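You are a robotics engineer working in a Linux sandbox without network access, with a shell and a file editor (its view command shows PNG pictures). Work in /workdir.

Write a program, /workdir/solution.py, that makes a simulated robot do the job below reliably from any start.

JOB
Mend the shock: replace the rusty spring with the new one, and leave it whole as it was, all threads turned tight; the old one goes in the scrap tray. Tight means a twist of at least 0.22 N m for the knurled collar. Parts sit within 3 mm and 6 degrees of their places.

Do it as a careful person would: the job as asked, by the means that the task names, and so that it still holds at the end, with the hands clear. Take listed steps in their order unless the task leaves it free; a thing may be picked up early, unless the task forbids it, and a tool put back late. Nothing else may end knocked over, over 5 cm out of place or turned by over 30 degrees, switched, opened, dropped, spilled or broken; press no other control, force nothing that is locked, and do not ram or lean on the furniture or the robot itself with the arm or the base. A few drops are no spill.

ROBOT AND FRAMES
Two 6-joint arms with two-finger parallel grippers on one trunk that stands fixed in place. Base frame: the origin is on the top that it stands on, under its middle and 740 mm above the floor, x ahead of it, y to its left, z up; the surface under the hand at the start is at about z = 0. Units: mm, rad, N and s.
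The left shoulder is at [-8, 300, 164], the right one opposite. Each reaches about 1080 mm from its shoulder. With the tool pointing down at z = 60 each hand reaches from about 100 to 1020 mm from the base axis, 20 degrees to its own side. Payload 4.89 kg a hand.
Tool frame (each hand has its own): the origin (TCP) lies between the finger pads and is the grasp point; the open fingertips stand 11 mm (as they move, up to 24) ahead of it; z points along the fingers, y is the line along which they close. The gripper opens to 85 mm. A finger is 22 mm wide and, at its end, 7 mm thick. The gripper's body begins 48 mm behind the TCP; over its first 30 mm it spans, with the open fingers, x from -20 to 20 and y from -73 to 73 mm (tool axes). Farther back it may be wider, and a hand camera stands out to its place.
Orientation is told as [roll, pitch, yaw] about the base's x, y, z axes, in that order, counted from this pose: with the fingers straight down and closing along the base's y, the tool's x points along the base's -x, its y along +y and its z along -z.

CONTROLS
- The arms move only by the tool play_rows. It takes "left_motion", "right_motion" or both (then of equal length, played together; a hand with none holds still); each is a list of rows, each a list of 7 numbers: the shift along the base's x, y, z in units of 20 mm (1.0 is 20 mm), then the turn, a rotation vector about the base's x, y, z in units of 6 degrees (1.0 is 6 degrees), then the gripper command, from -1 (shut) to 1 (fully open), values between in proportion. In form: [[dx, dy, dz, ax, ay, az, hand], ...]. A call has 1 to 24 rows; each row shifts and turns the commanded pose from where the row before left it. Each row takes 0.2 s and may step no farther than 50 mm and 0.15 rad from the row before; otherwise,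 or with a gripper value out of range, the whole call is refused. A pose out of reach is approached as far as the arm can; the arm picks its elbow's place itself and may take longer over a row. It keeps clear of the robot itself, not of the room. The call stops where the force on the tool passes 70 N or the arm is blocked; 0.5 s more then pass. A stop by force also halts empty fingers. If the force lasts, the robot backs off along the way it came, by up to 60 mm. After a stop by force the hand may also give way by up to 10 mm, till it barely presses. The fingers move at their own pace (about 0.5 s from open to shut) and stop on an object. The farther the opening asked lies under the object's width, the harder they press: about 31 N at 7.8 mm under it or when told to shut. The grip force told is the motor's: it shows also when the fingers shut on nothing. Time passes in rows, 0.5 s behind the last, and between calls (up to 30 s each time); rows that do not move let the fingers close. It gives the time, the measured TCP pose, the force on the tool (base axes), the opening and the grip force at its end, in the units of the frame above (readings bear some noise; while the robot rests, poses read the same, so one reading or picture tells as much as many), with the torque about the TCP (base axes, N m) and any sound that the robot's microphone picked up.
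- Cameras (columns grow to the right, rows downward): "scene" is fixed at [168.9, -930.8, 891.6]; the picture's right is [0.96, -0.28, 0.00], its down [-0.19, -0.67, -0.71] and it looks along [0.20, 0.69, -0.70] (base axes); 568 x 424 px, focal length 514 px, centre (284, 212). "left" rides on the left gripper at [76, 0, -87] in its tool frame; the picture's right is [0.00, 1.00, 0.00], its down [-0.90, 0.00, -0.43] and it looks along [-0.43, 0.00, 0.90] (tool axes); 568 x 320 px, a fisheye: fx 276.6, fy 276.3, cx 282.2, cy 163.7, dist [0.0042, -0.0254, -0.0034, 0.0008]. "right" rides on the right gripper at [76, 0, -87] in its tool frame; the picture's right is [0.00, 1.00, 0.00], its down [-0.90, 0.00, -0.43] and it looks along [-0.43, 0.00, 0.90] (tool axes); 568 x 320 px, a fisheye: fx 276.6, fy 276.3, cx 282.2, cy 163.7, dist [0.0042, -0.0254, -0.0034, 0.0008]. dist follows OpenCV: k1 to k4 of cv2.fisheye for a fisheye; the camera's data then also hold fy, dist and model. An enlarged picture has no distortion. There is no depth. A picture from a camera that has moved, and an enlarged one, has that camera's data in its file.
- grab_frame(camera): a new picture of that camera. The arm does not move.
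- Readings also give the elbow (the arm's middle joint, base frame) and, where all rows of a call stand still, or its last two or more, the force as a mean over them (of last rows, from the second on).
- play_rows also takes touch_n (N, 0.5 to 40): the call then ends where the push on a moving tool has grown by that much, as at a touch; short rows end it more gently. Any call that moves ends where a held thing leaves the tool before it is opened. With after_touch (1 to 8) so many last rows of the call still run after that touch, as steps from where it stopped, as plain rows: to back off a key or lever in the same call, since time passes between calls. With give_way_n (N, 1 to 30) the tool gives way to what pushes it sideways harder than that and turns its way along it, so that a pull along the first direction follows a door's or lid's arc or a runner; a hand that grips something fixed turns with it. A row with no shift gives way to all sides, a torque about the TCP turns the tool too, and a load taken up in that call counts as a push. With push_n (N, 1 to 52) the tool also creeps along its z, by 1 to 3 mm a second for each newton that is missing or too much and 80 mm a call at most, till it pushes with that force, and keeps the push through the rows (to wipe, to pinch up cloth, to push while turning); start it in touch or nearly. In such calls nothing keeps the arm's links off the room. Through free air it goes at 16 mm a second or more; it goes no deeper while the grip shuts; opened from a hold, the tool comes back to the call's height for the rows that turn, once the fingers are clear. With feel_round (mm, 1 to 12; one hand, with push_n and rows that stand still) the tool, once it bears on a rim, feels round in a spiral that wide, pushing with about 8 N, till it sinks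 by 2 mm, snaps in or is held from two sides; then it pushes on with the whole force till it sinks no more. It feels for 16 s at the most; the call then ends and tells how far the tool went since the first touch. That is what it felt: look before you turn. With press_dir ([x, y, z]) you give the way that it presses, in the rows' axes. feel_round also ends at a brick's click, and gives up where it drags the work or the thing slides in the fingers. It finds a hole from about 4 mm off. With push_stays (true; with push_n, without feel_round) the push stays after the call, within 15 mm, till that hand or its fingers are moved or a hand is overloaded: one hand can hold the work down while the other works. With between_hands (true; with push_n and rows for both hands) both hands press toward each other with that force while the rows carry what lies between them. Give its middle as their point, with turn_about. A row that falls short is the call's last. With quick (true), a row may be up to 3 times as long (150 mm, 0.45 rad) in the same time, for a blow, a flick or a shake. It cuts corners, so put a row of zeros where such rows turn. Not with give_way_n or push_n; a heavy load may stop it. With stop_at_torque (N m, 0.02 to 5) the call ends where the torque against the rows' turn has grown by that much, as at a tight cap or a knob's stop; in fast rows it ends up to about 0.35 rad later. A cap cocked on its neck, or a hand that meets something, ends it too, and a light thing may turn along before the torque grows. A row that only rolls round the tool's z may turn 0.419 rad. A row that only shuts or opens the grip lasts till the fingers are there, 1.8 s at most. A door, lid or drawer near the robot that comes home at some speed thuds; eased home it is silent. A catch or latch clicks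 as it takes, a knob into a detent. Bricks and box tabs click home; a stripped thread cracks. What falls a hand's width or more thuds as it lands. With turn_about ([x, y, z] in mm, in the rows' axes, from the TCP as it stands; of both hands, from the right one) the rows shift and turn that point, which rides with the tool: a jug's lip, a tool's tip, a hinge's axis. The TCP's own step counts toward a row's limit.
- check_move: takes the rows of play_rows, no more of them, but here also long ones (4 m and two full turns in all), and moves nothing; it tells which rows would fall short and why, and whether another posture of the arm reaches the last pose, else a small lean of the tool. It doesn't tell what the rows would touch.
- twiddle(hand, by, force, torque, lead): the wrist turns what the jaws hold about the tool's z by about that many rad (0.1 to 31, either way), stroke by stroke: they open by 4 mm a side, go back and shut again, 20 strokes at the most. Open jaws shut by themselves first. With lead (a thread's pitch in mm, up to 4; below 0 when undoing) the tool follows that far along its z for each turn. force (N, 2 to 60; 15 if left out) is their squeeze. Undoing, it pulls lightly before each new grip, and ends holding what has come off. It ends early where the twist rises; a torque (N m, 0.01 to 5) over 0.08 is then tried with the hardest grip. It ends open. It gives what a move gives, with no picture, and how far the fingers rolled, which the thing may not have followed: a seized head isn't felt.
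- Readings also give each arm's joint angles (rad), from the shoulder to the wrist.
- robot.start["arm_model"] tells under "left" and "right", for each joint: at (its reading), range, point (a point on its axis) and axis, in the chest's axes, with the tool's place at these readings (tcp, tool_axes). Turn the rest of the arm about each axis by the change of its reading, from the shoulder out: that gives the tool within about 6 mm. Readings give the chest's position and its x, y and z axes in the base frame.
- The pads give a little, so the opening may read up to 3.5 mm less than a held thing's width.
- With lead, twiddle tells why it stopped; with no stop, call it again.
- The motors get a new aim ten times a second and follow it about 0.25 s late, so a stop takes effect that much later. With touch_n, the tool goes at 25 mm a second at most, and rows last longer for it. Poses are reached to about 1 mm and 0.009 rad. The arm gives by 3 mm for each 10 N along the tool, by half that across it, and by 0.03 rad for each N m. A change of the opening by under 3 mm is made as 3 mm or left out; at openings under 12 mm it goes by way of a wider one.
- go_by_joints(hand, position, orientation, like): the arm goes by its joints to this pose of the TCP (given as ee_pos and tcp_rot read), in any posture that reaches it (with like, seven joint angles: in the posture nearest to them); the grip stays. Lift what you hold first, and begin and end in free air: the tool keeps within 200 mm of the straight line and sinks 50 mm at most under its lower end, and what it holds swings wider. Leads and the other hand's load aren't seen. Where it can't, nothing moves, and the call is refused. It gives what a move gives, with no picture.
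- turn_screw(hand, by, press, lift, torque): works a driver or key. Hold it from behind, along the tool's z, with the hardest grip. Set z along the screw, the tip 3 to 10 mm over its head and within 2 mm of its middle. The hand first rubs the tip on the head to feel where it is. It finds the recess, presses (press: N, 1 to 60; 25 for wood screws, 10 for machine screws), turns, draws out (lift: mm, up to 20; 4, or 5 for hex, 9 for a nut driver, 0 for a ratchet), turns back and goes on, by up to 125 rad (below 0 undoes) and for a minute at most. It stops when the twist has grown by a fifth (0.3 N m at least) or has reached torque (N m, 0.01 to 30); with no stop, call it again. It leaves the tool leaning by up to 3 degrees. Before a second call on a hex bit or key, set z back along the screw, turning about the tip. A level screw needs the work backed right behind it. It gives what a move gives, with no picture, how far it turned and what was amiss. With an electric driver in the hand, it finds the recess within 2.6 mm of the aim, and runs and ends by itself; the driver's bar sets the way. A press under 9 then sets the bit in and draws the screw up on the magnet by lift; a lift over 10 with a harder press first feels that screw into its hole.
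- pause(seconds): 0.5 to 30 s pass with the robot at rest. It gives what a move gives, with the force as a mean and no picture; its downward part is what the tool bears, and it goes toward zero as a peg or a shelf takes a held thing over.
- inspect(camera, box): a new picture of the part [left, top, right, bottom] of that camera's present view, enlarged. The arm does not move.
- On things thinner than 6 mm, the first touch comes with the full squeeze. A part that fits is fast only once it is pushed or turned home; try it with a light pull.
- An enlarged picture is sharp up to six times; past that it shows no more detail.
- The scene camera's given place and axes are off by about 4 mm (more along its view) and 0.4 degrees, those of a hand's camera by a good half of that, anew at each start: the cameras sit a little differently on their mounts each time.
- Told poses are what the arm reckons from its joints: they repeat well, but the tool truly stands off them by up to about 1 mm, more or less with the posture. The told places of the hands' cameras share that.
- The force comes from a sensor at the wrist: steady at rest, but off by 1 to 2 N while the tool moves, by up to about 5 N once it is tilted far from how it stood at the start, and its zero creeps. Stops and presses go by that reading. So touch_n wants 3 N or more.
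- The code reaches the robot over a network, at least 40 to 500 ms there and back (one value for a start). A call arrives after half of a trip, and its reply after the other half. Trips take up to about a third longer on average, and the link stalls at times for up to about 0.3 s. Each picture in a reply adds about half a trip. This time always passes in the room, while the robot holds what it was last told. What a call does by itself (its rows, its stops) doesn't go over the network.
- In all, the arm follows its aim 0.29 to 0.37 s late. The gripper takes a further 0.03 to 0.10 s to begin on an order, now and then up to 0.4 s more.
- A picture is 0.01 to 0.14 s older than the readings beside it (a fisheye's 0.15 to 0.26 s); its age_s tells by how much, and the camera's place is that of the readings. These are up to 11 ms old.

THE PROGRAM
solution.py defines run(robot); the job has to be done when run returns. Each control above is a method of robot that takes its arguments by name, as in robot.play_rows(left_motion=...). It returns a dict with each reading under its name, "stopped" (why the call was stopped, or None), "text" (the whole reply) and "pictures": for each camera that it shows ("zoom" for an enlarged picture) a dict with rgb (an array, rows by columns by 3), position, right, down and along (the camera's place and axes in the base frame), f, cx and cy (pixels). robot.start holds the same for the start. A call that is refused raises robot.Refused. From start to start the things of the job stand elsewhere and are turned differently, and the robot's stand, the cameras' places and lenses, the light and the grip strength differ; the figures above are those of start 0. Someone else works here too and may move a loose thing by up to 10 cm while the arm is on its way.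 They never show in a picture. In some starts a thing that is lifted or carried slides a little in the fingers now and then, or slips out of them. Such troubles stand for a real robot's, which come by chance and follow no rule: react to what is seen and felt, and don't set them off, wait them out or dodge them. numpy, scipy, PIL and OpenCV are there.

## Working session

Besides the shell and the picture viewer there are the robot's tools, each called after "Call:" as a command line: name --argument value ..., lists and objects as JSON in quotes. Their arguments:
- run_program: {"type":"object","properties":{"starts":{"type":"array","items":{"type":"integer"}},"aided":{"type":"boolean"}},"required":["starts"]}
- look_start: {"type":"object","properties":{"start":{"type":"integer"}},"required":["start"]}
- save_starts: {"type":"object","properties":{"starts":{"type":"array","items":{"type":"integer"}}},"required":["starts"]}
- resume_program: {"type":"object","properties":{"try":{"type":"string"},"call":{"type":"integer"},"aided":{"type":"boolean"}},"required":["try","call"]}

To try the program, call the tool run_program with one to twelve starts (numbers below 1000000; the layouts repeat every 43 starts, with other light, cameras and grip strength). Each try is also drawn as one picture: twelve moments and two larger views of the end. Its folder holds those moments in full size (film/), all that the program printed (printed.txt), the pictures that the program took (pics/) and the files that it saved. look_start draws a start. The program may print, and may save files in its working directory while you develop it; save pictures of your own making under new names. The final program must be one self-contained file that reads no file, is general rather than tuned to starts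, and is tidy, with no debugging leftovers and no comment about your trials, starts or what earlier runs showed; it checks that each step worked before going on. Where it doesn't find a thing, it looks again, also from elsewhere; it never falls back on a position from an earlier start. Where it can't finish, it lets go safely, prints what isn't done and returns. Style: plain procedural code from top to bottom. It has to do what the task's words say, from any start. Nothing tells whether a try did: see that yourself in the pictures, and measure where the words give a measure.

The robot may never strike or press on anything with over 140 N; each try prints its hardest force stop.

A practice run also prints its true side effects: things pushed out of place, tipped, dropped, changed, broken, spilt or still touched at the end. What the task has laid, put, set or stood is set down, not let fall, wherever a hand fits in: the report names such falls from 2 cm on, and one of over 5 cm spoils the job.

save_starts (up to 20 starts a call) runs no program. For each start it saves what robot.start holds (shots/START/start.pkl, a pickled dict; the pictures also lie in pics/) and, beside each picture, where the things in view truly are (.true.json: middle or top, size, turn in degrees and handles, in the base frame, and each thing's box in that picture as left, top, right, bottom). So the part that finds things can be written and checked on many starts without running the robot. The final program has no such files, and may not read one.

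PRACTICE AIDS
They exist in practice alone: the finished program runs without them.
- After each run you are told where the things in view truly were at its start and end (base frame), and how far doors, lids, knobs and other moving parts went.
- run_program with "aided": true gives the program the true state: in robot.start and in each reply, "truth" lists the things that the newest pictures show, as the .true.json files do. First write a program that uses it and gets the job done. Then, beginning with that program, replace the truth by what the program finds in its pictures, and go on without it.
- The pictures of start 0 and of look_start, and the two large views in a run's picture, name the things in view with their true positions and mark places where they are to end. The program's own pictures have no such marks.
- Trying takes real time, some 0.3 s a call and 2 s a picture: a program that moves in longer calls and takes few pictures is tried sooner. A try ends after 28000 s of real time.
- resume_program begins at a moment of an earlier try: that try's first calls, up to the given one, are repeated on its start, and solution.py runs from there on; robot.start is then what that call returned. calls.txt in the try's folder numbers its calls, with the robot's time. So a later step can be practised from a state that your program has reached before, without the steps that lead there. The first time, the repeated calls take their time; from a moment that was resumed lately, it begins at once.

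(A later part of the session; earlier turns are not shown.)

```bash
cd /workdir && cat src/a_head.py src/b_vision.py
```

```text
"""Mend the shock: swap its rusty spring for the new one.

The two eye bushes, the knurled collar and the nylon washer come off and are laid on free spots
of the bench. The rusty spring is stood in the scrap tray, the new one goes on, and the other
parts go back in reverse order. The left hand does the work; the right one only fetches what the
left cannot reach. Lengths are in mm, angles in rad, forces in N.
"""
import cv2
import numpy as np
from scipy.optimize import least_squares
from scipy.spatial.transform import Rotation

X, Y, Z = np.eye(3)
DOWN = np.diag([-1.0, 1.0, -1.0])
SIDE = {'left': 1, 'right': -1}
MAIN = 'left'

# Tubes (axis, from, to, outer radius, inner radius) that make up each shape, about its own middle.
# The middle of a bush is that of its thick part; the middle of the shock is that of its eye.
SHAPES = {
    'collar': [(2, -5.4, 5.4, 25.4, 16.3)],
    'washer': [(2, -4.0, 4.0, 24.9, 16.4)],
    'bush': [(2, -7.3, 7.3, 9.2, 2.9), (2, 7.3, 12.9, 5.7, 2.9)],
    'shock': [(1, -6.5, 6.5, 11.0, 6.0), (1, 6.5, 21.3, 9.2, 2.9), (1, -21.3, -6.5, 9.2, 2.9),
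              (2, -34.8, -24.0, 25.4, 16.3), (2, -43.6, -35.4, 24.9, 16.4), (2, -45.0, -24.0, 15.4, 0.0)],
    'body': [(1, -6.5, 6.5, 11.0, 0.0), (2, -20.0, -10.0, 10.0, 0.0), (2, -140.0, -20.0, 15.0, 0.0)],
}
SPRING_LENGTH, COIL_RADIUS, WIRE_RADIUS, COIL_TURNS = 94.0, 20.8, 3.35, 6.48
EYE_HEIGHT, TRAY_FLOOR, PLATE_TOP = 195.0, 4.0, 8.0
PLATE_CORNERS = np.array([[45.0, 59, 0], [-45, 59, 0], [-45, -59, 0], [45, -59, 0]])
BUSH_OFFSET, BUSHES_WIDTH = 13.9, 43.0
THREAD_LEAD = 1.5 / (2 * np.pi)
THREAD_ANGLE = 38.2
TIGHT_TORQUE = 0.4

# For each part: its shape and colour, its width in the jaws, the opening to pass over it, how far its
# middle lies ahead of the TCP when held, and the height of its middle on the bench and on the shock.
BUSH = dict(shape='bush', colour=None, width=18.7, opening=36, ahead=17.0, on_bench=9.3, on_shock=EYE_HEIGHT)
SPRING = dict(shape='spring', width=48.8, opening=68, ahead=58.0, on_bench=47.5, on_shock=103.6)
PARTS = {
    'first bush': dict(BUSH, side=1),
    'second bush': dict(BUSH, side=-1),
    'collar': dict(shape='collar', colour='blue', width=49.6, opening=64, ahead=17.7, on_bench=5.7, on_shock=165.7),
    'washer': dict(shape='washer', colour=None, width=50.0, opening=64, ahead=19.0, on_bench=4.3, on_shock=155.6),
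    'rusty spring': dict(SPRING, colour='rust'),
    'new spring': dict(SPRING, colour='red'),
}
BUSHES = ('first bush', 'second bush')

# Hue range in degrees and least saturation.
COLOURS = {'red': (-14, 11, 0.5), 'rust': (11, 33, 0.42), 'yellow': (33, 62, 0.55), 'blue': (-150, -118, 0.35)}

# The arm's links, the wrist's offset to the side, and the TCP's heights when it crosses the bench.
UPPER_ARM, FOREARM, WRIST_BEND, WRIST_TO_TCP, WRIST_OFFSET = 425.0, 392.0, 100.0, 242.0, 134.0
LOW, HIGH = 255.0, 345.0

state = {}


class Trouble(Exception):
    """A step did not work out."""


def unit(v):
    return v / np.maximum(np.linalg.norm(v, axis=-1, keepdims=True), 1e-9)


def rotation(vector):
    return Rotation.from_rotvec(vector).as_matrix()


def rotation_vector(matrix):
    return Rotation.from_matrix(matrix).as_rotvec()


def wrap(angle):
    return (angle + np.pi) % (2 * np.pi) - np.pi


def level(angle):
    return np.array([np.cos(angle), np.sin(angle), 0.0])


def all_round(count=24):
    return np.arange(count) * 2 * np.pi / count


def bearing(vector):
    return np.arctan2(vector[1], vector[0])


def at_height(point, z):
    return np.array([point[0], point[1], z], float)


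def apart(a, b):
    return np.hypot(a[..., 0] - b[..., 0], a[..., 1] - b[..., 1])


def facing(yaw, pitch=0.0):
    """The tool's axes with the fingers down, then pitched, then yawed."""
    return rotation(yaw * Z) @ rotation(pitch * Y) @ DOWN


def yaw_of(turn):
    return bearing(turn[:, 1]) - np.pi / 2


def on_side(way):
    """The axes of a part that lies with its own axis pointing this way."""
    return rotation(bearing(way) * Z) @ rotation(np.pi / 2 * Y)


def upright(turn):
    return bool(abs(turn[2, 2]) > 0.7)


def right_way_up(name, turn):
    """Whether the part's axis points as it does on the shock: level for a bush, upright for the others."""
    return upright(turn) != (name in BUSHES)


# ---------------------------------------------------------------- moving the arms

def command(control, **arguments):
    try:
        reply = getattr(state['robot'], control)(**arguments)
    except state['robot'].Refused as refusal:
        raise Trouble(f'{control} was refused: {refusal}')
    if control not in ('grab_frame', 'inspect'):
        state['reply'] = reply
    return reply


def tcp(hand):
    return np.array(state['reply'][hand + '_ee_pos'], float)


def tool_axes(hand):
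    return Rotation.from_euler('xyz', state['reply'][hand + '_tcp_rot']).as_matrix() @ DOWN


def force(hand):
    return np.array(state['reply'][hand + '_wrist_force'], float)


def jaw_gap(hand):
    return state['reply'][hand + '_grip_width']


def aim(hand):
    return state['aim'][hand][0]


def middle_yaw(hand, place, turn=DOWN):
    """The direction of the arm's plane, and so the yaw at which the last joint is in mid range."""
    out = place - WRIST_TO_TCP * turn[:, 2] - state['foot'][hand]
    return bearing(out) + SIDE[hand] * np.arcsin(min(WRIST_OFFSET / np.hypot(out[0], out[1]), 1.0))


def wrist_roll(hand, place, turn):
    return wrap(yaw_of(turn) - middle_yaw(hand, place, turn))


def swing_to(hand, place, turn):
    """The change of yaw from the present aim to this pose, the way round that the wrist allows."""
    before, after = (middle_yaw(hand, *pose) + wrist_roll(hand, *pose) for pose in (state['aim'][hand], (place, turn)))
    return after - before


def forget(name):
    if state['lies'].get(name) is not None:
        state['last seen'][name] = state['lies'][name][0]
    state['lies'][name] = None


def play(hand, poses, rest=0, **options):
    """Lead the hand through the poses. True if a touch or a twist that was asked for stopped it."""
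    poses = [state['aim'][hand]] + poses + poses[-1:] * rest
    grip = float(np.clip(state['opening'][hand] / 42.5 - 1, -1, 1))
    rows = [[float(v) for v in np.r_[(b[0] - a[0]) / 20, rotation_vector(b[1] @ a[1].T) / np.radians(6), grip]]
            for a, b in zip(poses, poses[1:])]
    for first in range(0, len(rows), 24):
        stopped = command('play_rows', **{hand + '_motion': rows[first:first + 24]}, **options)['stopped']
        state['aim'][hand] = poses[min(first + 24, len(rows))]
        short = 'out of reach' in state['reply']['text']
        if stopped or short:
            way = unit(poses[-1][0] - poses[0][0])
            if stopped and 'as was asked' in stopped and way.any():
                state['aim'][hand] = (poses[0][0] + way * (way @ (tcp(hand) - poses[0][0])), poses[-1][1])
            else:
                state['aim'][hand] = (tcp(hand), tool_axes(hand))
            break
    name = state['held'][hand]
    if name and jaw_gap(hand) < PARTS[name]['width'] - 7:
        state['held'][hand], state['last seen'][name] = None, tcp(hand)
        raise Trouble(f'the {name} slipped out of the fingers')
    if stopped and 'asked' not in stopped:
        raise Trouble(f'the {hand} hand was stopped: {stopped}')
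    if short:
        raise Trouble(f'the {hand} hand fell short of its aim')
    return bool(stopped)


def path(hand, place, turn, step, bow=0.0):
    """Poses from the present aim to this one: the TCP goes in a straight line, or with a bow of 1 the wrist does."""
    place0, turn0 = state['aim'][hand]
    swing = swing_to(hand, place, turn)
    lean = rotation_vector(rotation(-swing * Z) @ turn @ turn0.T)
    angle = abs(swing) + np.linalg.norm(lean)
    count = int(np.ceil(max((np.linalg.norm(place - place0) + 1.5 * bow * WRIST_TO_TCP * angle) / step, angle / 0.14, 1)))
    poses = []
    for t in np.linspace(0, 1, count + 1)[1:]:
        now = rotation(t * swing * Z) @ rotation(t * lean) @ turn0
        bulge = at_height((now - turn0 - t * (turn - turn0))[:, 2], 0)
        poses.append((place0 + t * (place - place0) + bow * WRIST_TO_TCP * bulge, now))
    return poses


def go(hand, place, turn=None, step=40.0, **options):
    """Move in a straight line."""
    return play(hand, path(hand, place, state['aim'][hand][1] if turn is None else turn, step), **options)


def spin(hand, angle, rise=0.0, rate=0.4, **options):
    """Roll the tool about its own axis, anticlockwise as seen from above."""
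    place, turn = state['aim'][hand]
    up = -turn[:, 2]
    return play(hand, [(place + t * rise * up, rotation(t * angle * up) @ turn)
                       for t in np.linspace(0, 1, int(abs(angle) / rate) + 2)[1:]], **options)


def settle(hand, place, turn):
    """Go to a pose in free air and work off what the arm's friction leaves over."""
    go(hand, place, turn)
    for _ in range(3):
        twist = rotation_vector(tool_axes(hand) @ turn.T)
        if np.abs(tcp(hand) - place).max() < 0.8 and np.linalg.norm(twist) < 0.012:
            break
        state['aim'][hand] = (place + 0.7 * (tcp(hand) - place), rotation(0.6 * twist) @ turn)
        go(hand, place, turn)


def jaws(hand, opening):
    state['opening'][hand] = opening
    play(hand, [state['aim'][hand]])


def travel(hand, place, turn, feel=False):
    """Go up, across above everything on the bench, and down; if asked, feeling for a touch on the way down."""
    name, (place0, turn0) = state['held'][hand], state['aim'][hand]
    leaning = max(turn[2, 2], turn0[2, 2]) > -0.97
    hemmed_in = state['open'][bench_cell(np.linspace(place0, place, 8))].min() < 130
    height = HIGH if leaning or hemmed_in or (name and PARTS[name]['shape'] == 'spring') else LOW
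    if apart(place0, place) < 25 and np.linalg.norm(rotation_vector(turn @ turn0.T)) < 0.2 and not feel:
        height = max(place[2], place0[2])
    if place0[2] < height - 1:
        go(hand, at_height(place0, height))
    swing = swing_to(hand, aim(hand), turn)
    if not name and apart(place0, place) < 25 and abs(swing) > 0.5 and turn0[2, 2] < -0.9999:
        spin(hand, swing)
    paths = [path(hand, at_height(place, max(height, place[2])), turn, 40.0, bow) for bow in (0.0, 1.0)]
    play(hand, min(paths, key=lambda poses: np.mean([arm_balls(hand, *pose) is None for pose in poses])))
    if height > place[2] + 0.01 and (go(hand, place, step=5, touch_n=8) if feel else go(hand, place, step=25)):
        raise Trouble(f'the {hand} hand met something on its way down')


def stand_by(hand, y):
    """Hold the hand high over the bench, with its camera looking down."""
    travel(hand, np.array([330.0, y, 450.0]), facing(0, 0.3))


def take_turn(hand):
    """Put this hand to work; the other arm first folds up over its own foot, out of the way."""
    for other in state['at work'] - {hand}:
        stand_by(other, 150 * SIDE[other])
        go(other, np.array([220.0, 70 * SIDE[other], 960.0]), facing(-SIDE[other] * np.pi / 4, -1.4))
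        state['at work'].discard(other)
    if hand not in state['at work']:
        state['at work'].add(hand)
        go(hand, np.array([330.0, 150 * SIDE[hand], 450.0]), facing(0, 0.3))
    return hand


# ---------------------------------------------------------------- pictures

def picture(hand, raw):
    """A hand camera's picture, with the camera's place corrected by its measured mounting error."""
    axes = np.array([raw['right'], raw['down'], raw['along']], float)
    return dict(rgb=np.asarray(raw['rgb'], np.float32), axes=axes,
                eye=np.array(raw['position'], float) + state['mount'][hand] @ axes,
                f=np.array([raw['f'], raw.get('fy', raw['f'])], float),
                c=np.array([raw['cx'], raw['cy']], float), dist=raw.get('dist'))


def project(pic, points):
    q = (np.asarray(points, float) - pic['eye']) @ pic['axes'].T
    if pic['dist'] is None:
        return q[..., :2] / np.maximum(q[..., 2:], 1.0) * pic['f'] + pic['c'] - 0.5
    off = np.maximum(np.hypot(q[..., 0], q[..., 1]), 1e-9)
    angle = np.minimum(np.arctan2(off, q[..., 2]), 1.5)
    bent = angle * np.polyval(list(pic['dist'])[::-1] + [1.0], angle ** 2)
    return q[..., :2] * (bent / off)[..., None] * pic['f'] + pic['c'] - 0.5


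def wide_view(hand):
    return picture(hand, command('grab_frame', camera=hand)['pictures'][hand])


def close_view(hand, target, half):
    """An enlarged picture of what lies within half of the target."""
    lens, turn = state['lens'][hand], tool_axes(hand)
    camera = dict(lens, eye=tcp(hand) + turn @ lens['eye'], axes=lens['axes'] @ turn.T)
    size = np.array(lens['rgb'].shape[1::-1])
    span = int(np.clip(half * lens['f'][0] / np.linalg.norm(target - camera['eye']), 40, size[1] // 2 - 1))
    u, v = (int(c) for c in np.clip(project(camera, target), span, size - span))
    reply = command('inspect', camera=hand, box=[u - span, v - span, u + span, v + span])
    return picture(hand, reply['pictures']['zoom'])


def balanced(pic):
    """The picture in hue, saturation and value, with the bench's grey as white."""
    if 'hsv' not in pic:
        rgb = cv2.GaussianBlur(pic['rgb'], (0, 0), 0.8)
        pixels = rgb[::3, ::3].reshape(-1, 3)
        grey = pixels[(pixels.min(1) > 0.7 * pixels.max(1)) & (pixels.max(1) > 45)]
        white = np.median(grey, axis=0) if len(grey) > 300 else np.full(3, 120.0)
        pic['hsv'] = cv2.cvtColor((rgb / white).astype(np.float32), cv2.COLOR_RGB2HSV)
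    return pic['hsv']


def colour_mask(pic, colour):
    low, high, saturation = COLOURS[colour]
    hsv = balanced(pic)
    hue = (hsv[..., 0] + 180) % 360 - 180
    return ((hue > low) & (hue < high) & (hsv[..., 1] > saturation) & (hsv[..., 2] > 0.14)).astype(np.float32)


def sample(image, uv, outside=0.0):
    flat = uv.reshape(-1, 2).astype(np.float32)
    block = np.resize(flat, (len(flat) // 1024 + 1, 1024, 2))
    got = cv2.remap(image, block, None, cv2.INTER_LINEAR, borderValue=(outside,) * 3)
    return got.reshape((-1,) + image.shape[2:])[:len(flat)].reshape(uv.shape[:-1] + image.shape[2:])


def in_frame(pic, uv, margin=3):
    height, width = pic['rgb'].shape[:2]
    return np.all((uv > margin) & (uv < np.array([width, height]) - 1 - margin), axis=-1)


# ---------------------------------------------------------------- outlines of the parts

def hidden_by(tubes, points, eye, depths):
    """Which points have one of the tubes in front of them, at one of these depths toward the eye."""
    rays = points[:, None] + unit(eye - points)[:, None] * depths[:, None]
    hidden = np.zeros(len(points), bool)
    for axis, low, high, outer, inner in tubes:
        along = rays[..., axis]
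        off = np.sqrt(np.maximum((rays ** 2).sum(-1) - along ** 2, 0))
        hidden |= ((along > low - 0.05) & (along < high + 0.05) & (off < outer - 0.1) & (off > inner + 0.1)).any(1)
    return hidden


def tube_outline(tubes, eye):
    """Visible rim and contour points of a set of tubes, with their tangents, as seen from eye."""
    points, tangents = [], []
    for axis, low, high, outer, inner in tubes:
        w, u, v = np.roll(np.eye(3), -axis, axis=0)
        for radius in (outer, inner)[:1 + (inner > 0)]:
            a = np.linspace(0, 2 * np.pi, int(12 + 2 * radius), endpoint=False)[:, None]
            for end in (low, high):
                points.append(end * w + radius * (np.cos(a) * u + np.sin(a) * v))
                tangents.append(np.cos(a) * v - np.sin(a) * u)
        off = np.hypot(eye @ u, eye @ v)
        if off > 1.2 * outer:
            along = np.linspace(low + 1, high - 1, int((high - low) / 2))[:, None]
            for a in np.arctan2(eye @ v, eye @ u) + np.array([-1, 1]) * np.arccos(outer / off):
                points.append(along * w + outer * (np.cos(a) * u + np.sin(a) * v))
                tangents.append(np.tile(w, (len(along), 1)))
    points, tangents = np.vstack(points), np.vstack(tangents)
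    hidden = hidden_by(tubes, points, eye, np.r_[0.7:6:0.7, 6:60:1.5])
    return points[~hidden], tangents[~hidden]


def coil(turn):
    """The middle of the spring's wire, so many turns below its upper end."""
    drop = np.interp(turn, [0, 1, COIL_TURNS - 1, COIL_TURNS], [0, 7.2, SPRING_LENGTH - 7.2, SPRING_LENGTH])
    a = -2 * np.pi * turn
    return np.stack([COIL_RADIUS * np.cos(a), COIL_RADIUS * np.sin(a), SPRING_LENGTH / 2 - drop], -1)


def coil_outline(eye):
    """Visible contour points of the spring's wire, whose ends are ground flat, with their tangents."""
    turn = np.tile(np.arange(0.02, COIL_TURNS, 1 / 36), 2)
    middle, tangents = coil(turn), unit(coil(turn + 0.001) - coil(turn))
    side = WIRE_RADIUS * unit(np.cross(tangents, eye - middle)) * np.repeat([1, -1], len(turn) // 2)[:, None]
    points = middle + side
    ground = np.abs(points[:, 2]) > SPRING_LENGTH / 2
    outward = unit(middle * [1, 1, 0])
    depth = np.sign(middle[:, 2]) * SPRING_LENGTH / 2 - middle[:, 2]
    half = np.sign((side * outward).sum(1)) * np.sqrt(np.maximum(WIRE_RADIUS ** 2 - depth ** 2, 0))
    points[ground] = (middle + half[:, None] * outward + depth[:, None] * Z)[ground]
    to_wire = coil(np.arange(0, COIL_TURNS, 1 / 60))[None] - points[:, None]
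    ahead = np.einsum('pwk,pk->pw', to_wire, unit(eye - points))
    hidden = ((ahead > 1) & ((to_wire ** 2).sum(-1) - ahead ** 2 < (WIRE_RADIUS - 0.25) ** 2)).any(1)
    hidden &= ~(ground & (points[:, 2] * (eye[2] - points[:, 2]) > 0))
    return points[~hidden], tangents[~hidden]


def in_sight(pic, points):
    """Which points are not behind the shock's body, if the picture is one of the shock."""
    if 'shock' not in pic:
        return np.ones(len(points), bool)
    origin, axes = pic['shock']
    return ~hidden_by(SHAPES['body'], (points - origin) @ axes, (pic['eye'] - origin) @ axes, np.r_[3:120:4.0])


def outline(pic, shape, place, turn):
    """The edges that a part in this pose shows: points in the base frame, pixels and pixel normals."""
    eye = (pic['eye'] - place) @ turn
    points, tangents = coil_outline(eye) if shape == 'spring' else tube_outline(SHAPES[shape], eye)
    clear = in_sight(pic, place + points @ turn.T)
    points, tangents = place + points[clear] @ turn.T, tangents[clear] @ turn.T
    uv = project(pic, points)
    along = unit(project(pic, points + 0.1 * tangents) - uv)
    return points, uv, np.stack([-along[:, 1], along[:, 0]], -1)


# ---------------------------------------------------------------- fitting outlines to a picture

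def gradients(image, blur):
    image = cv2.GaussianBlur(image * (110 / max(float(np.median(image)), 30)), (0, 0), blur)
    return cv2.Sobel(image, cv2.CV_32F, 1, 0) / 8, cv2.Sobel(image, cv2.CV_32F, 0, 1) / 8


def edge_strength(gx, gy, nx, ny):
    across = np.sqrt(((gx * nx + gy * ny) ** 2).mean(-1))
    along = np.sqrt(((gy * nx - gx * ny) ** 2).mean(-1))
    return np.maximum(across - along, 0)


def refine(pic, shape, place, turn, shifts, spins, reach=3.0):
    """Pull a pose onto the picture's edges. Gives the pose and the share of the outline that is found."""
    if 'slopes' not in pic:
        pic['slopes'] = gradients(pic['rgb'], 1.2)
    scale = pic['f'][0] / np.linalg.norm(place - pic['eye'])
    share = 0.0
    for span in (reach, reach, reach * 0.6, 1.3, 1.0, 0.8, 0.7):
        points, uv, normals = outline(pic, shape, place, turn)
        seen = in_frame(pic, uv)
        if seen.sum() < max(20, 0.4 * len(seen)):
            return place, turn, 0.0
        points, uv, normals = points[seen], uv[seen], normals[seen]
        width = max(span * scale, 2.0)
        steps = np.arange(-np.ceil(width), np.ceil(width) + 0.1, 0.5)
        across = uv[:, None] + normals[:, None] * steps[:, None]
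        gx, gy = (sample(g, across) for g in pic['slopes'])
        strength = edge_strength(gx, gy, normals[:, 0, None, None], normals[:, 1, None, None])
        peak = (strength[:, 1:-1] >= strength[:, :-2]) & (strength[:, 1:-1] > strength[:, 2:])
        merit = peak * np.sqrt(strength[:, 1:-1]) * np.exp(-(steps[1:-1] / width) ** 2)
        best = merit.argmax(1) + 1
        found = strength[np.arange(len(best)), best] * (merit.max(1) > 0)
        miss, trust = steps[best], found ** 2 / (found ** 2 + 1.2 ** 2)
        moves = [np.tile(s, (len(points), 1)) for s in shifts] + [np.cross(s, points - place) / 25 for s in spins]
        slope = np.stack([((project(pic, points + 0.1 * m) - uv) * normals).sum(1) / 0.1 for m in moves], 1)
        change = np.zeros(len(moves))
        for _ in range(4):
            weight = trust / (1 + ((miss - slope @ change) / (0.45 * width)) ** 2)
            change = np.linalg.solve(slope.T * weight @ slope + scale ** 2 * 0.2 * np.eye(len(moves)),
                                     slope.T * weight @ miss)
        share = float(np.mean(trust * (np.abs(miss - slope @ change) < max(0.5 * scale, 1.2))))
        place = place + change[:len(shifts)] @ np.array(shifts)
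        if len(spins):
            turn = rotation(change[len(shifts):] @ np.array(spins) / 25) @ turn
    return place, turn, share


def edge_scores(pic, shape, poses, offsets, step):
    """For each pose and offset, how much of the outline lies on edges of the picture."""
    shrink = min(1.0, 1.5 * np.linalg.norm(poses[0][0] - pic['eye']) / (step * pic['f'][0]))
    gx, gy = gradients(cv2.resize(pic['rgb'], None, fx=shrink, fy=shrink, interpolation=cv2.INTER_AREA), 0.6)
    maps = np.array([edge_strength(gx, gy, np.cos(a), np.sin(a)) for a in np.arange(12) * np.pi / 12], np.float32)
    maps = np.pad(maps / (maps + 4), ((0, 0), (1, 1), (1, 1)))
    scores = []
    for place, turn in poses:
        points, _, normals = outline(pic, shape, place, turn)
        bins = np.round(np.arctan2(normals[:, 1], normals[:, 0]) * 12 / np.pi).astype(int) % 12
        every = max(1, len(points) // 90)
        uv = np.round((project(pic, points[::every] + offsets[:, None]) + 0.5) * shrink + 0.5).astype(int)
        rows, columns = uv[..., 1].clip(0, maps.shape[1] - 1), uv[..., 0].clip(0, maps.shape[2] - 1)
        scores.append(maps[bins[::every], rows, columns].mean(1))
    return np.array(scores)


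def search(pic, shape, poses, offsets, step):
    """The poses, each at its best offset, the likeliest first."""
    scores = edge_scores(pic, shape, poses, offsets, step)
    return [(poses[i][0] + offsets[scores[i].argmax()], poses[i][1]) for i in np.argsort(-scores.max(1))]


def lattice(first, second, reach, step):
    a, b = np.meshgrid(*[np.arange(-(reach // step), reach // step + 1) * step] * 2)
    near = np.hypot(a, b) <= reach + 0.01
    return a[near, None] * first + b[near, None] * second


def peaks(score, places, least, count, spacing=60):
    """The places of the highest scores, no two of them close together."""
    score, found = score.copy(), []
    while len(found) < count and score.max() > least:
        found.append(places[np.unravel_index(score.argmax(), score.shape)])
        score[apart(places, found[-1]) < spacing] = least
    return found


def best_fit(fits):
    return max(fits, key=lambda fit: fit[2])


def fit_wire_end(pic, place):
    """Refine an upright spring's pose. Its outline hardly tells how it is turned; the step at its wire's end does."""
    fit = best_fit(refine(pic, 'spring', place, rotation(a * Z), [X, Y, Z], [Z], 2.0) for a in all_round(8))
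    ways = np.array([level(a) for a in np.radians(np.arange(-2, 362))])
    ring = fit[0] + SPRING_LENGTH / 2 * Z + (COIL_RADIUS + np.linspace(-2.6, 2.6, 9))[:, None, None] * ways
    strip = np.log(sample(pic['rgb'], project(pic, ring))[..., 0] + 12)
    clear = cv2.erode(in_sight(pic, ring.reshape(-1, 3)).reshape(9, -1).astype(np.uint8), np.ones((5, 21)))
    step = np.abs(np.median((strip[:, :-4] + strip[:, 1:-3] - strip[:, 3:-1] - strip[:, 4:]) * clear[:, 2:-2], axis=0))
    ends = [(fit, 0.0)] + [(refine(pic, 'spring', fit[0], rotation(bearing(way) * Z), [X, Y, Z], []),
                            step[(ways[2:-2] @ way).argmax()]) for way in peaks(step, ways[2:-2], 0, 4, 0.3)]
    return max(ends, key=lambda end: end[0][2] + 0.4 * min(end[1], 0.5))[0]
```

```bash
cd /workdir && cat src/c_find.py
```

```text
# ---------------------------------------------------------------- the bench as a whole

CELL = 4.0
BENCH = np.stack(np.meshgrid(np.arange(40, 860, CELL), np.arange(-620, 660, CELL), [0.0], indexing='ij'), -1)[:, :, 0]


def bench_cell(place):
    cell = np.round((place[..., :2] - BENCH[0, 0, :2]) / CELL).astype(int)
    return cell[..., 0].clip(0, BENCH.shape[0] - 1), cell[..., 1].clip(0, BENCH.shape[1] - 1)


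def colour_map(views, colour, heights):
    """For each view and bench cell, how much of the column above the cell shows this colour."""
    return np.array([np.mean([sample(colour_mask(pic, colour), project(pic, BENCH + z * Z)) for z in heights], axis=0)
                     for pic in views], np.float32)


def disc(radius):
    return cv2.getStructuringElement(cv2.MORPH_ELLIPSE, (2 * int(radius / CELL) + 1,) * 2)


def disc_mean(maps, radius):
    return np.array([cv2.filter2D(m, -1, disc(radius) / disc(radius).sum()) for m in maps])


def distance_to_edge(mask):
    return cv2.distanceTransform(mask.astype(np.uint8), cv2.DIST_L2, 5).clip(0, 500) * CELL


def agreed(maps):
    """What at least two of the views bear out."""
    return np.sqrt(np.maximum(np.sort(maps, axis=0)[-2:].prod(axis=0), 0))


def bare_bench(pic):
    """For each bench cell, how far around it this view shows nothing but plain grey."""
    hsv = balanced(pic)
    shade = np.log(cv2.GaussianBlur(hsv[..., 2], (0, 0), 0.8) + 0.1)
    slope = np.hypot(cv2.Sobel(shade, cv2.CV_32F, 1, 0), cv2.Sobel(shade, cv2.CV_32F, 0, 1)) / 8
    plain = (slope < 0.045) & (hsv[..., 1] < 0.2) & (hsv[..., 2] > 0.35)
    plain = sample(cv2.erode(plain.astype(np.float32), np.ones((2, 2))), project(pic, BENCH)) > 0.5
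    return distance_to_edge(np.pad(plain, 1))[1:-1, 1:-1]


def survey():
    """Take pictures of the bench from several places, other ones each time."""
    hand = take_turn(MAIN)
    stations = [[(330, 380), (330, 110), (300, -60), (330, -200)], [(440, 300), (240, 120), (440, -20), (240, -240)],
                [(330, 480), (440, 150), (220, 0), (400, -150)]][state['surveys'] % 3]
    state['surveys'] += 1
    state['views'] = []
    for x, y in stations:
        travel(hand, np.array([x, y, 450.0]), facing(0, 0.3))
        state['views'].append(wide_view(hand))


def map_bench():
    """Note where the bench is bare, and how far it is to anything unknown that may be tall."""
    bare = np.sort([bare_bench(pic) for pic in state['views']], axis=0)[-2]
    _, labels, sizes, _ = cv2.connectedComponentsWithStats((bare > 8).astype(np.uint8))
    state['bare'] = bare * (labels == 1 + sizes[1:, cv2.CC_STAT_AREA].argmax())
    unknown = distance_to_edge(state['bare'] < 16) > 16
    known = [(state['shock'], 110), (state['tray'][0], 135), (state['last seen']['new spring'], 90)]
    for middle, radius in known + [(foot, 260) for foot in state['foot'].values()]:
        unknown &= apart(BENCH, middle) > radius
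    state['open'] = distance_to_edge(cv2.morphologyEx(unknown.astype(np.uint8), cv2.MORPH_OPEN, disc(45)) == 0)


def shock_guesses():
    views = state['views']
    plate = agreed(disc_mean(colour_map(views, 'blue', [6]), 50))
    collar = agreed(disc_mean(colour_map(views, 'blue', [168]), 26))
    spring = agreed(disc_mean(colour_map(views, 'rust', [65, 85, 105, 125]), 18))
    return peaks(np.cbrt(plate * collar * spring), BENCH, 0.1, 3)


def colour_guesses(name):
    part, score = PARTS[name], np.zeros(BENCH.shape[:2])
    for heights in [[10, 30, 50, 70, 88], [12, 24, 36]] if part['shape'] == 'spring' else [[8]]:
        maps = colour_map(state['views'], part['colour'], heights)
        score = np.maximum(score, agreed(disc_mean(maps, 26)) - 0.7 * agreed(disc_mean(maps, 70)))
    return peaks(score, BENCH, 0.08, 4)


def tray_in(views):
    """The middle of the scrap tray and points along its rim, from the view that shows the rim best."""
    trays = []
    for yellow in colour_map(views, 'yellow', [30]):
        blobs = cv2.morphologyEx((yellow > 0.5).astype(np.uint8), cv2.MORPH_CLOSE, np.ones((3, 3)))
        for contour in cv2.findContours(blobs, cv2.RETR_EXTERNAL, cv2.CHAIN_APPROX_SIMPLE)[0]:
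            box = cv2.minAreaRect(contour)
            corners = BENCH[0, 0] + CELL * np.c_[cv2.boxPoints(box)[:, ::-1], np.zeros(4)]
            trays.append((np.abs(np.sort(box[1]) * CELL - [128, 158]).max(), corners.mean(0), border(corners, 14)))
    trays = [tray for tray in trays if tray[0] < 24]
    return min(trays, key=lambda tray: tray[0])[1:] if trays else None


# ---------------------------------------------------------------- choosing poses that leave room

def on_shock(place):
    return bool(place[2] > 75 and apart(place, state['shock']) < 32)


def border(corners, count):
    return np.linspace(corners, np.roll(corners, -1, axis=0), count, endpoint=False, axis=1).reshape(-1, 3)


def plate(scale=1.0):
    """The corners of the plate that the shock stands on."""
    return state['shock'] + scale * PLATE_CORNERS @ rotation(state['shock yaw'] * Z).T


def depth_in(rim, place):
    return cv2.pointPolygonTest(rim[:, :2].astype(np.float32), (float(place[0]), float(place[1])), True)


def floors(place, margin):
    """The heights of the surfaces that lie within this margin of the place, the one right under it first."""
    depths = {PLATE_TOP: depth_in(plate(), place), TRAY_FLOOR: depth_in(state['tray'][1], place)}
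    depths[0.0] = -max(depths.values())
    return sorted((height for height in depths if depths[height] >= -margin), key=depths.get, reverse=True)


def obstacles(but):
    """What is known to stand on the bench, as groups of upright cylinders: middles, radius, height."""
    things = [([state['shock']], 27.5, 207), (border(plate(0.92), 14), 4.5, PLATE_TOP), (plate(0.8), 7, 13),
              (state['tray'][1], 6, 36)]
    for name, pose in state['lies'].items():
        if name != but and pose is not None and not on_shock(pose[0]):
            (middle, turn), shape = pose, PARTS[name]['shape']
            length, radius = {'bush': (4, 11), 'spring': (47, 26)}.get(shape, (5, 26))
            top = middle[2] + (length + 2 if upright(turn) else radius)
            things.append(([middle + t * length * turn[:, 2] for t in (-1, 0, 1)], radius, top))
    return things


def arm_balls(hand, place, turn):
    """Balls (x, y, z, radius) that enclose the arm, from the shoulder out; None if the pose is out of reach."""
    shoulder, forward = state['foot'][hand], level(middle_yaw(hand, place, turn))
    inward = SIDE[hand] * np.cross(forward, Z)
    wrist = place - WRIST_TO_TCP * turn[:, 2]
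    bend = wrist - WRIST_BEND * unit(SIDE[hand] * np.cross(inward, turn[:, 2]))
    end = bend - WRIST_OFFSET * inward
    span = np.linalg.norm(end - shoulder)
    by_trunk = apart(np.linspace(place, wrist, 4), np.zeros(2)).min() < 125
    if not 200 < span < UPPER_ARM + FOREARM - 14 or apart(wrist, shoulder) < 190 or by_trunk:
        return None
    lift = (np.arctan2(end[2] - shoulder[2], (end - shoulder) @ forward)
            + np.arccos((UPPER_ARM ** 2 + span ** 2 - FOREARM ** 2) / (2 * UPPER_ARM * span)))
    elbow, aside = shoulder + UPPER_ARM * (np.cos(lift) * forward + np.sin(lift) * Z), 138 * inward
    links = [(shoulder, shoulder + aside, 86), (shoulder + aside, elbow + aside, 62), (elbow, end, 55),
             (end, bend, 70), (bend, wrist, 55), (wrist, place - 170 * turn[:, 2], 45)]
    return np.vstack([np.c_[np.linspace(a, b, 6), np.full(6, radius)] for a, b, radius in links])


def fingertip_reach(opening):
    return np.interp(opening, [19, 50, 65, 85], [24.4, 21.0, 17.7, 11.0])


def hand_points(opening):
    """Points on the outside of the hand, in the tool's axes; the first four are the fingertips' corners."""
    half, tip = opening / 2, fingertip_reach(opening)
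    fingers = [(x * width, y * (half + out), z) for width, out, z in
               ((11, 5, tip), (11, 12, -5), (14, 30, -30), (11, 1, -5), (14, 10, -30)) for x in (-1, 1) for y in (-1, 1)]
    bars = [(-20, 73, -50), (20, 73, -50), (-42, 20, -100), (-25, 45, -100), (25, 45, -100), (-45, 15, -150),
            (55, 15, -65), (80, 25, -62), (102, 22, -75), (102, 22, -112)]
    return np.array(fingers + [(x, y, z) for x, width, z in bars for y in np.linspace(-width, width, 2 + width // 7)])


def crowding(hand, name, place, turn, opening, target=None):
    """How hemmed in the arm is in this pose: 0 in the clear, 25 at a touch, infinite out of reach or in the shock."""
    arm, points = arm_balls(hand, place, turn), place + hand_points(opening) @ turn.T
    if (arm is None or arm_balls(hand, at_height(place, max(place[2], HIGH)), turn) is None
            or abs(wrist_roll(hand, place, turn)) > 2.85 or points[4:, 2].min() < 5):
        return np.inf
    balls = np.r_[np.c_[points, np.zeros(len(points))], arm]
    other = [([foot], 85, 250) for key, foot in state['foot'].items() if key != hand]
    sides = [(apart(balls[:, None], np.array(middles)).min(1) - radius, top)
             for middles, radius, top in obstacles(name) + other] + [(state['open'][bench_cell(balls)], 270)]
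    gaps = []
    for beside, top in sides:
        above = balls[:, 2] - top
        gaps.append((np.where((beside > 0) & (above > 0), np.hypot(beside, above), np.maximum(beside, above))
                     - balls[:, 3]).min())
    if gaps[0] < 1.5:
        return np.inf
    gaps = np.array(gaps + [(np.linalg.norm(points[:, None] - arm[:12, :3], axis=-1) - arm[:12, 3]).min()])
    weights = np.r_[1, 0.2, 0.2, np.ones(len(gaps) - 3)]
    cost = weights @ np.maximum(25 - gaps, 0) ** 2 / 25 + 10 * np.maximum(-gaps, 0).sum()
    if target is not None:
        sight = np.linspace(place + turn @ state['lens'][hand]['eye'], target, 20)
        cost += 60 * np.any((apart(sight, state['shock']) < 45) & (sight[:, 2] < 215) & (sight[:, 2] > 50))
    return cost


def clearest(hands, name, options, opening, target=None):
    """Of the options (place, turn, cost), the one that suits a hand best. One that failed before counts less."""
    def cost(choice):
        hand, place, turn, extra = choice
        under = place + np.array([[100, 0, 0], [0, 65, 0], [0, -65, 0]]) @ turn.T
        failed = sum(h == hand and np.linalg.norm(p - place) < 30 and np.trace(t.T @ turn) > 2.8
                     for h, p, t in state['failed'])
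        return (crowding(hand, name, place, turn, opening, target) + extra + 25 * (hand != MAIN) + 30 * failed
                + 2 * abs(wrist_roll(hand, place, turn)) - np.minimum(state['bare'][bench_cell(under)], 25).sum() / 10)
    choices = [(hand, *option) for hand in hands for option in options]
    costs = [cost(choice) for choice in choices]
    if not choices or min(costs) > 200:
        raise Trouble(f'there is no room to work with the {name}')
    state['chosen'] = choices[int(np.argmin(costs))][:3]
    return state['chosen']


def free_spots(name):
    """Bare spots of the bench near the shock, from which the left hand can take the part again, with their costs."""
    room = np.minimum(state['bare'] + 12, state['open'] - 40)
    for middles, radius, top in obstacles(name) + [([state['tray'][0]], 60, 36), ([state['shock']], 70, 10)]:
        room = np.minimum(room, apart(BENCH[:, :, None], np.array(middles)).min(-1) - radius - 45 * (top > 60))
    reach = apart(BENCH, state['foot'][MAIN])
    merit = (np.minimum(room, 78) - 0.08 * apart(BENCH, state['shock']) - np.maximum(190 - BENCH[..., 0], 0)
             - np.maximum(reach - 660, 0) - np.maximum(310 - reach, 0)
             - np.maximum(310 - apart(BENCH, state['foot']['right']), 0))
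    spots = []
    for spot in peaks(np.where(room > 42, merit, -50), BENCH, -50, 10, 50):
        place = spot + (PARTS[name]['on_bench'] + PARTS[name]['ahead']) * Z
        retake = min(crowding(MAIN, name, place, facing(yaw), PARTS[name]['opening']) for yaw in all_round(6))
        spots.append((spot, merit.max() - merit[bench_cell(spot)] + min(4 * retake, 80)))
    return spots


# ---------------------------------------------------------------- finding the shock, the tray and the parts

def fit_shock(pic, guess, yaws, reach):
    poses = [(guess, rotation(yaw * Z)) for yaw in yaws]
    return best_fit(refine(pic, 'shock', place, turn, [X, Y, Z], [Z])
                    for place, turn in search(pic, 'shock', poses, lattice(X, Y, reach, 2.0), 2.0)[:3])


def measure_shock(guess):
    """Look at the shock's top from four sides. That gives its place and the camera's mounting error."""
    hand = take_turn(MAIN)
    travel(hand, at_height(guess, 300), facing(middle_yaw(hand, guess)))
    guess = at_height(guess, EYE_HEIGHT)
    place, turn, share = fit_shock(close_view(hand, guess - 15 * Z, 62), guess, all_round()[:12], 28)
    if share < 0.5:
        return False
    place, yaw = at_height(place, EYE_HEIGHT), bearing(turn[:, 0])
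    equations = [np.c_[np.zeros((3, 3)), 0.1 * np.eye(3)], [[0, 0, 2, 0, 0, 0]]]
    places, turns = [np.zeros(3), [2 * EYE_HEIGHT]], []
    for angle in np.array([-0.75, -0.25, 0.25, 0.75]) * np.pi:
        travel(hand, at_height(place, LOW), facing(middle_yaw(hand, place) + angle))
        pic = close_view(hand, place - 15 * Z, 40)
        seen, turn, share = fit_shock(pic, place, [yaw], 8)
        if share > 0.55:
            equations.append(np.c_[np.eye(3), -pic['axes'].T])
            places.append(seen)
            turns.append(wrap(bearing(turn[:, 0]) - yaw))
    if len(turns) < 3:
        return False
    solved = np.linalg.lstsq(np.vstack(equations), np.concatenate(places), rcond=None)[0]
    state['shock'], state['mount'][hand] = solved[:3], state['mount'][hand] + solved[3:]
    state['shock yaw'] = wrap(2 * (yaw + np.median(turns))) / 2
    return True


def bush_way(name):
    """The direction from the eye out along this bush."""
    return PARTS[name]['side'] * level(state['shock yaw'] + np.pi / 2)


def seat(name):
    """The pose of the part when it is in its place on the shock."""
    if name in BUSHES:
        return state['shock'] + BUSH_OFFSET * bush_way(name), on_side(-bush_way(name))
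    return at_height(state['shock'], PARTS[name]['on_shock']), np.eye(3)


def find_tray():
    """Look at the tray from above, following it if it has been moved."""
    hand = take_turn(MAIN)
    for _ in range(4):
        travel(hand, at_height(state['tray'][0], HIGH), facing(middle_yaw(hand, state['tray'][0])))
        tray = tray_in([wide_view(hand)])
        if tray is None:
            survey()
            tray = tray_in(state['views']) or state['tray']
        elif apart(tray[0], state['tray'][0]) < 25:
            state['tray'] = tray
            return tray[0]
        state['tray'] = tray
    raise Trouble('the scrap tray was not found')


def stances(name, under):
    """The ways in which the part may rest on this point of a surface, in groups, the likeliest first."""
    part = PARTS[name]
    lying = [on_side(level(yaw)) for yaw in all_round()]
    if part['shape'] == 'bush':
        return [[(under + part['on_bench'] * Z, turn) for turn in lying],
                [(under + 7.5 * Z, np.eye(3)), (under + 13.2 * Z, DOWN)]]
    phases = [rotation(phase * Z) for phase in all_round(12 if part['shape'] == 'spring' else 1)]
    others = [(under + part['width'] / 2 * Z, turn @ phase) for turn in lying[:12] for phase in phases[::2]]
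    if part['shape'] != 'spring':
        others += [(under + (part['on_bench'] * np.cos(tilt) + 25 * np.sin(tilt)) * Z, rotation(tilt * level(yaw)))
                   for tilt, count in ((0.3, 6), (0.7, 10), (1.15, 14)) for yaw in all_round(count)]
    return [[(under + part['on_bench'] * Z, phase) for phase in phases], others]


def leaning_stances(pic, name, guess):
    """Poses of a spring at any tilt, as when it leans on something, whose hull fits the largest patch of its colour."""
    mask = cv2.morphologyEx(colour_mask(pic, PARTS[name]['colour']).astype(np.uint8), cv2.MORPH_OPEN, np.ones((7, 7)))
    count, labels, sizes, _ = cv2.connectedComponentsWithStats(cv2.morphologyEx(mask, cv2.MORPH_CLOSE, np.ones((9, 9))))
    if count < 2:
        return []
    pixels = np.argwhere(labels == 1 + sizes[1:, cv2.CC_STAT_AREA].argmax())[:, ::-1]
    ways = np.array([level(a)[:2] for a in all_round(36)])
    outermost = pixels[(pixels @ ways.T).argmax(0)]
    ways, outermost = ways[in_frame(pic, outermost)], outermost[in_frame(pic, outermost)]
    hull = np.array([radius * level(a) + side * z * Z for a in all_round(36) for side in (-1, 1)
                     for radius, z in ((23.3, SPRING_LENGTH / 2), (24.1, SPRING_LENGTH / 2 - 5))])

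    def attitude(p):
        return on_side(level(p[3] / 40)) @ rotation(-p[4] / 40 * Y)

    def miss(p):
        return np.r_[(project(pic, p[:3] + hull @ attitude(p).T) @ ways.T).max(0) - (outermost * ways).sum(1),
                     (p[:3] - at_height(guess, 40)) / 30]

    fits = sorted((least_squares(miss, [guess[0], guess[1], 40, 40 * yaw, 20], loss='soft_l1', f_scale=2, max_nfev=25)
                   for yaw in all_round(6)), key=lambda fit: fit.cost)
    return [(fits[0].x[:3], attitude(fits[0].x) @ rotation(phase * Z)) for phase in all_round(12)]


def looks_like(pic, name, place, turn):
    """Whether the part's surface in this pose has the part's colour, or none if it is grey."""
    part = PARTS[name]
    around = np.array([level(a) for a in all_round()])
    if part['shape'] == 'spring':
        surface = coil(np.arange(0, COIL_TURNS, 0.05))
    elif part['shape'] == 'bush':
        surface = 6 * around
    else:
        surface = 21 * around + 4 * np.sign((pic['eye'] - place) @ turn[:, 2]) * Z
    uv = project(pic, place + surface @ turn.T)
    uv = uv[in_frame(pic, uv)]
    if len(uv) < 10:
        return False
    if part['colour']:
        return sample(colour_mask(pic, part['colour']), uv).mean() > 0.45
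    return np.median(sample(balanced(pic), uv)[:, 1]) < 0.33


def is_smooth(pic, place, turn):
    """Whether the picture shows no sharp edges within a bush's outline, as print or a drawing would."""
    uv = outline(pic, 'bush', place, turn)[1]
    inner = (uv[::7, None] + uv[::5]).reshape(-1, 2) / 2
    margin = max(1.3 * pic['f'][0] / np.linalg.norm(place - pic['eye']), 3)
    inner = inner[apart(inner[:, None], uv).min(1) > margin]
    if len(inner) < 10:
        return True
    gx, gy = (sample(slope, inner) for slope in pic['slopes'])
    return np.percentile(np.sqrt((gx ** 2 + gy ** 2).mean(-1)), 90) < 17


def fit_resting(pic, name, guess, reach):
    """The best pose of the part on the bench that the picture shows, with the share of its outline found."""
    shape, best = PARTS[name]['shape'], (guess, np.eye(3), 0.0)
    step, count = {'bush': (1.25, 12), 'spring': (2.5, 4)}.get(shape, (2.0, 4))
    if shape == 'spring':
        best = best_fit([best] + [refine(pic, shape, place, turn, [X, Y, Z], [X, Y, Z])
                                  for place, turn in leaning_stances(pic, name, guess)])
    heights = floors(guess, 0 if shape == 'spring' else reach)
    for groups in zip(*[stances(name, at_height(guess, height)) for height in heights]):
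        if best[2] > (0.65 if shape == 'spring' else 0.78):
            break
        for poses in groups:
            for place, turn in search(pic, shape, poses, lattice(X, Y, reach, step), step)[:count]:
                spins = ([] if upright(turn) else [Z]) + ([turn[:, 2]] if shape == 'spring' else [])
                fit = refine(pic, shape, place, turn, [X, Y], spins)
                if fit[2] < 0.8:
                    raised = refine(pic, shape, fit[0], fit[1], [X, Y, Z], [X, Y, Z], 4.0)
                    if raised[2] > fit[2] + 0.1 and -4 < raised[0][2] - place[2] < 20:
                        fit = raised
                floating = shape == 'bush' and not -3 < fit[0][2] - floors(fit[0], 0)[0] - 9.3 < 7
                if (fit[2] > best[2] and not floating and looks_like(pic, name, *fit[:2])
                        and (shape != 'bush' or is_smooth(pic, *fit[:2]))):
                    best = fit
    if shape == 'spring' and best[2] > 0.4 and abs(best[1][2, 2]) > 0.998:
        best = fit_wire_end(pic, best[0])
    return best


def look_for(name, guess, reach, expected=True):
    """Hover over the guess and measure the part's pose; None if it is not there.

    One good picture will do where the part is expected; otherwise two from different sides have to agree.
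    """
    spring, yaws, fits = PARTS[name]['shape'] == 'spring', [], []
    for _ in range(5):
        target, height = at_height(guess, 45 if spring else 10), 165 if spring else 125
        options = [(target - (height + rise - target[2]) * turn[:, 2], turn,
                    rise / 8 + 40 * abs(pitch) + 40 * sum(abs(wrap(yaw - y)) < 1.0 for y in yaws))
                   for yaw in all_round(12) for pitch in (0, 0.5, -0.5) for turn in [facing(yaw, pitch)]
                   for rise in (0, 115)]
        hand, place, turn = clearest(SIDE, name, options, 85 + reach, target)
        take_turn(hand)
        state['opening'][hand] = 85
        travel(hand, place, turn)
        fit = fit_resting(close_view(hand, target, reach + (50 if spring else 28)), name, guess, reach)
        if fit[2] < 0.42:
            break
        if apart(fit[0], guess) < 12:
            if expected and fit[2] > (0.68 if spring else 0.76) and (spring or right_way_up(name, fit[1])):
                return fit[:2]
            for other, yaw in zip(fits, yaws):
                if (np.linalg.norm(other[0] - fit[0]) < 4.5 and abs(other[1][:, 2] @ fit[1][:, 2]) > 0.98
                        and abs(wrap(yaw - yaw_of(turn))) > 0.9 and other[2] + fit[2] > (1.0 if spring else 1.2)):
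                    return best_fit([other, fit])[:2]
            fits.append(fit)
            yaws.append(yaw_of(turn))
        guess, reach = fit[0], 10
    if fits and best_fit(fits)[2] > (0.5 if spring else 0.7 if expected else 0.85):
        return best_fit(fits)[:2]
    return None


def look_on_shock(name):
    """The pose of the part if it is on the shock, in its place or a little way out of it; else None."""
    hand, shape, (middle, attitude) = take_turn(MAIN), PARTS[name]['shape'], seat(name)
    way = bush_way(name) if name in BUSHES else Z
    yaw = bearing(-way) if name in BUSHES else state['shock yaw']
    for extra in (0.0, 0.6):
        state['opening'][hand] = 85
        roll = np.clip(wrist_roll(hand, middle, facing(yaw + extra)), -2.8, 2.8)
        travel(hand, at_height(middle, LOW), facing(middle_yaw(hand, middle) + roll))
        pic = close_view(hand, at_height(middle, max(middle[2], 155)), 28 if name in BUSHES else 52)
        pic['shock'] = state['shock'], rotation(state['shock yaw'] * Z)
        poses = [(middle, rotation(phase * Z) @ attitude) for phase in all_round(12 if shape == 'spring' else 1)]
        offsets = np.arange(-2, 8 if name in BUSHES else 36)[:, None] * way
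        fits = [refine(pic, shape, *pose, [X, Y, Z], []) for pose in search(pic, shape, poses, offsets, 1.5)[:3]]
        place, turn, share = fit_wire_end(pic, best_fit(fits)[0]) if shape == 'spring' else best_fit(fits)
        if share < 0.5 and name not in BUSHES:
            place, turn, share = refine(pic, shape, place, turn, [X, Y, Z], [X, Y], 5.0)
        if share > 0.5 and looks_like(pic, name, place, turn):
            return place, turn
    return None


def patch_guesses(pic, name, patch):
    """The fits of the part to this picture of the bench, the best first."""
    shape, places, scores = PARTS[name]['shape'], [], []
    for middle in patch + 62 * np.array([X + Y, X - Y, Y - X, -X - Y]):
        offsets = lattice(X, Y, 90, 2.0)
        places.append(middle + offsets)
        usual, unusual = (edge_scores(pic, shape, poses, offsets, 2.0).max(0) for poses in stances(name, middle))
        scores.append(np.maximum(usual, 0.9 * unusual))
    places, scores = np.vstack(places), np.concatenate(scores)
    scores *= np.where(state['open'][bench_cell(places)] > 0, 1.0, 0.6) * (apart(places, np.zeros(2)) > 100)
    if shape == 'bush':
        scores *= sample(balanced(pic), project(pic, places + 12 * Z), 1.0)[:, 1] < 0.33
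    for other, pose in state['lies'].items():
        if other != name and pose is not None and not on_shock(pose[0]):
            scores[apart(places, pose[0]) < 16] = 0
    fits = [fit_resting(pic, name, place, 7) for place in peaks(scores, places, 0.2, 10, 20)]
    return [fit for fit in sorted(fits, key=lambda fit: -fit[2]) if fit[2] > 0.5]


def sweep_guesses(name):
    """Go over the bench patch by patch, the nearest first, and yield places that look like the part.

    Weak likenesses, and those that lie in what the bench held from the start, come last.
    """
    start, doubtful = at_height(state['last seen'][name], 0), []
    patches = [p for p in start + lattice(X, Y, 850, 170.0) if 30 < p[0] < 720 and abs(p[1]) < 620]
    yaw = (0.0, np.pi / 2, -np.pi / 2)[state['sweeps'] % 3]
    state['sweeps'] += 1
    for patch in sorted(patches, key=lambda p: apart(p, start)):
        hand = take_turn(MAIN)
        out = at_height(np.maximum(patch, [220, -600, 0]) - state['foot'][hand], 0)
        over = state['foot'][hand] + unit(out) * np.clip(np.linalg.norm(out), 300, 760)
        state['opening'][hand] = 85
        travel(hand, at_height(over, HIGH), facing(yaw))
        for place, turn, share in patch_guesses(close_view(hand, patch, 145), name, patch):
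            if state['open'][bench_cell(place)] > 0 and share > (0.5 if right_way_up(name, turn) else 0.7):
                yield place
            else:
                doubtful.append((share + 0.2 * right_way_up(name, turn), place))
    yield from (place for _, place in sorted(doubtful, key=lambda guess: -guess[0])[:6])


def sightings(name):
    """Look for the part where it was last seen, then on the shock, then all over the bench."""
    part, last = PARTS[name], state['last seen'][name]
    if last[2] < 75:
        yield look_for(name, last, 22)
    elif apart(last, state['shock']) < 60:
        yield look_on_shock(name)
    for _ in range(2 if part['colour'] else 0):
        survey()
        for guess in sorted(colour_guesses(name), key=lambda guess: apart(guess, last) > 130):
            yield look_for(name, guess, 35, expected=part['shape'] == 'spring')
    if part['shape'] != 'spring':
        for guess in sweep_guesses(name):
            yield look_for(name, guess, 12, expected=False)


def find(name):
    """Measure where the part is now."""
    forget(name)
    for pose in sightings(name):
        if pose is not None:
            state['lies'][name] = pose
            return pose
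    raise Trouble(f'the {name} was not found')


def where(name):
    return state['lies'][name] or find(name)
```

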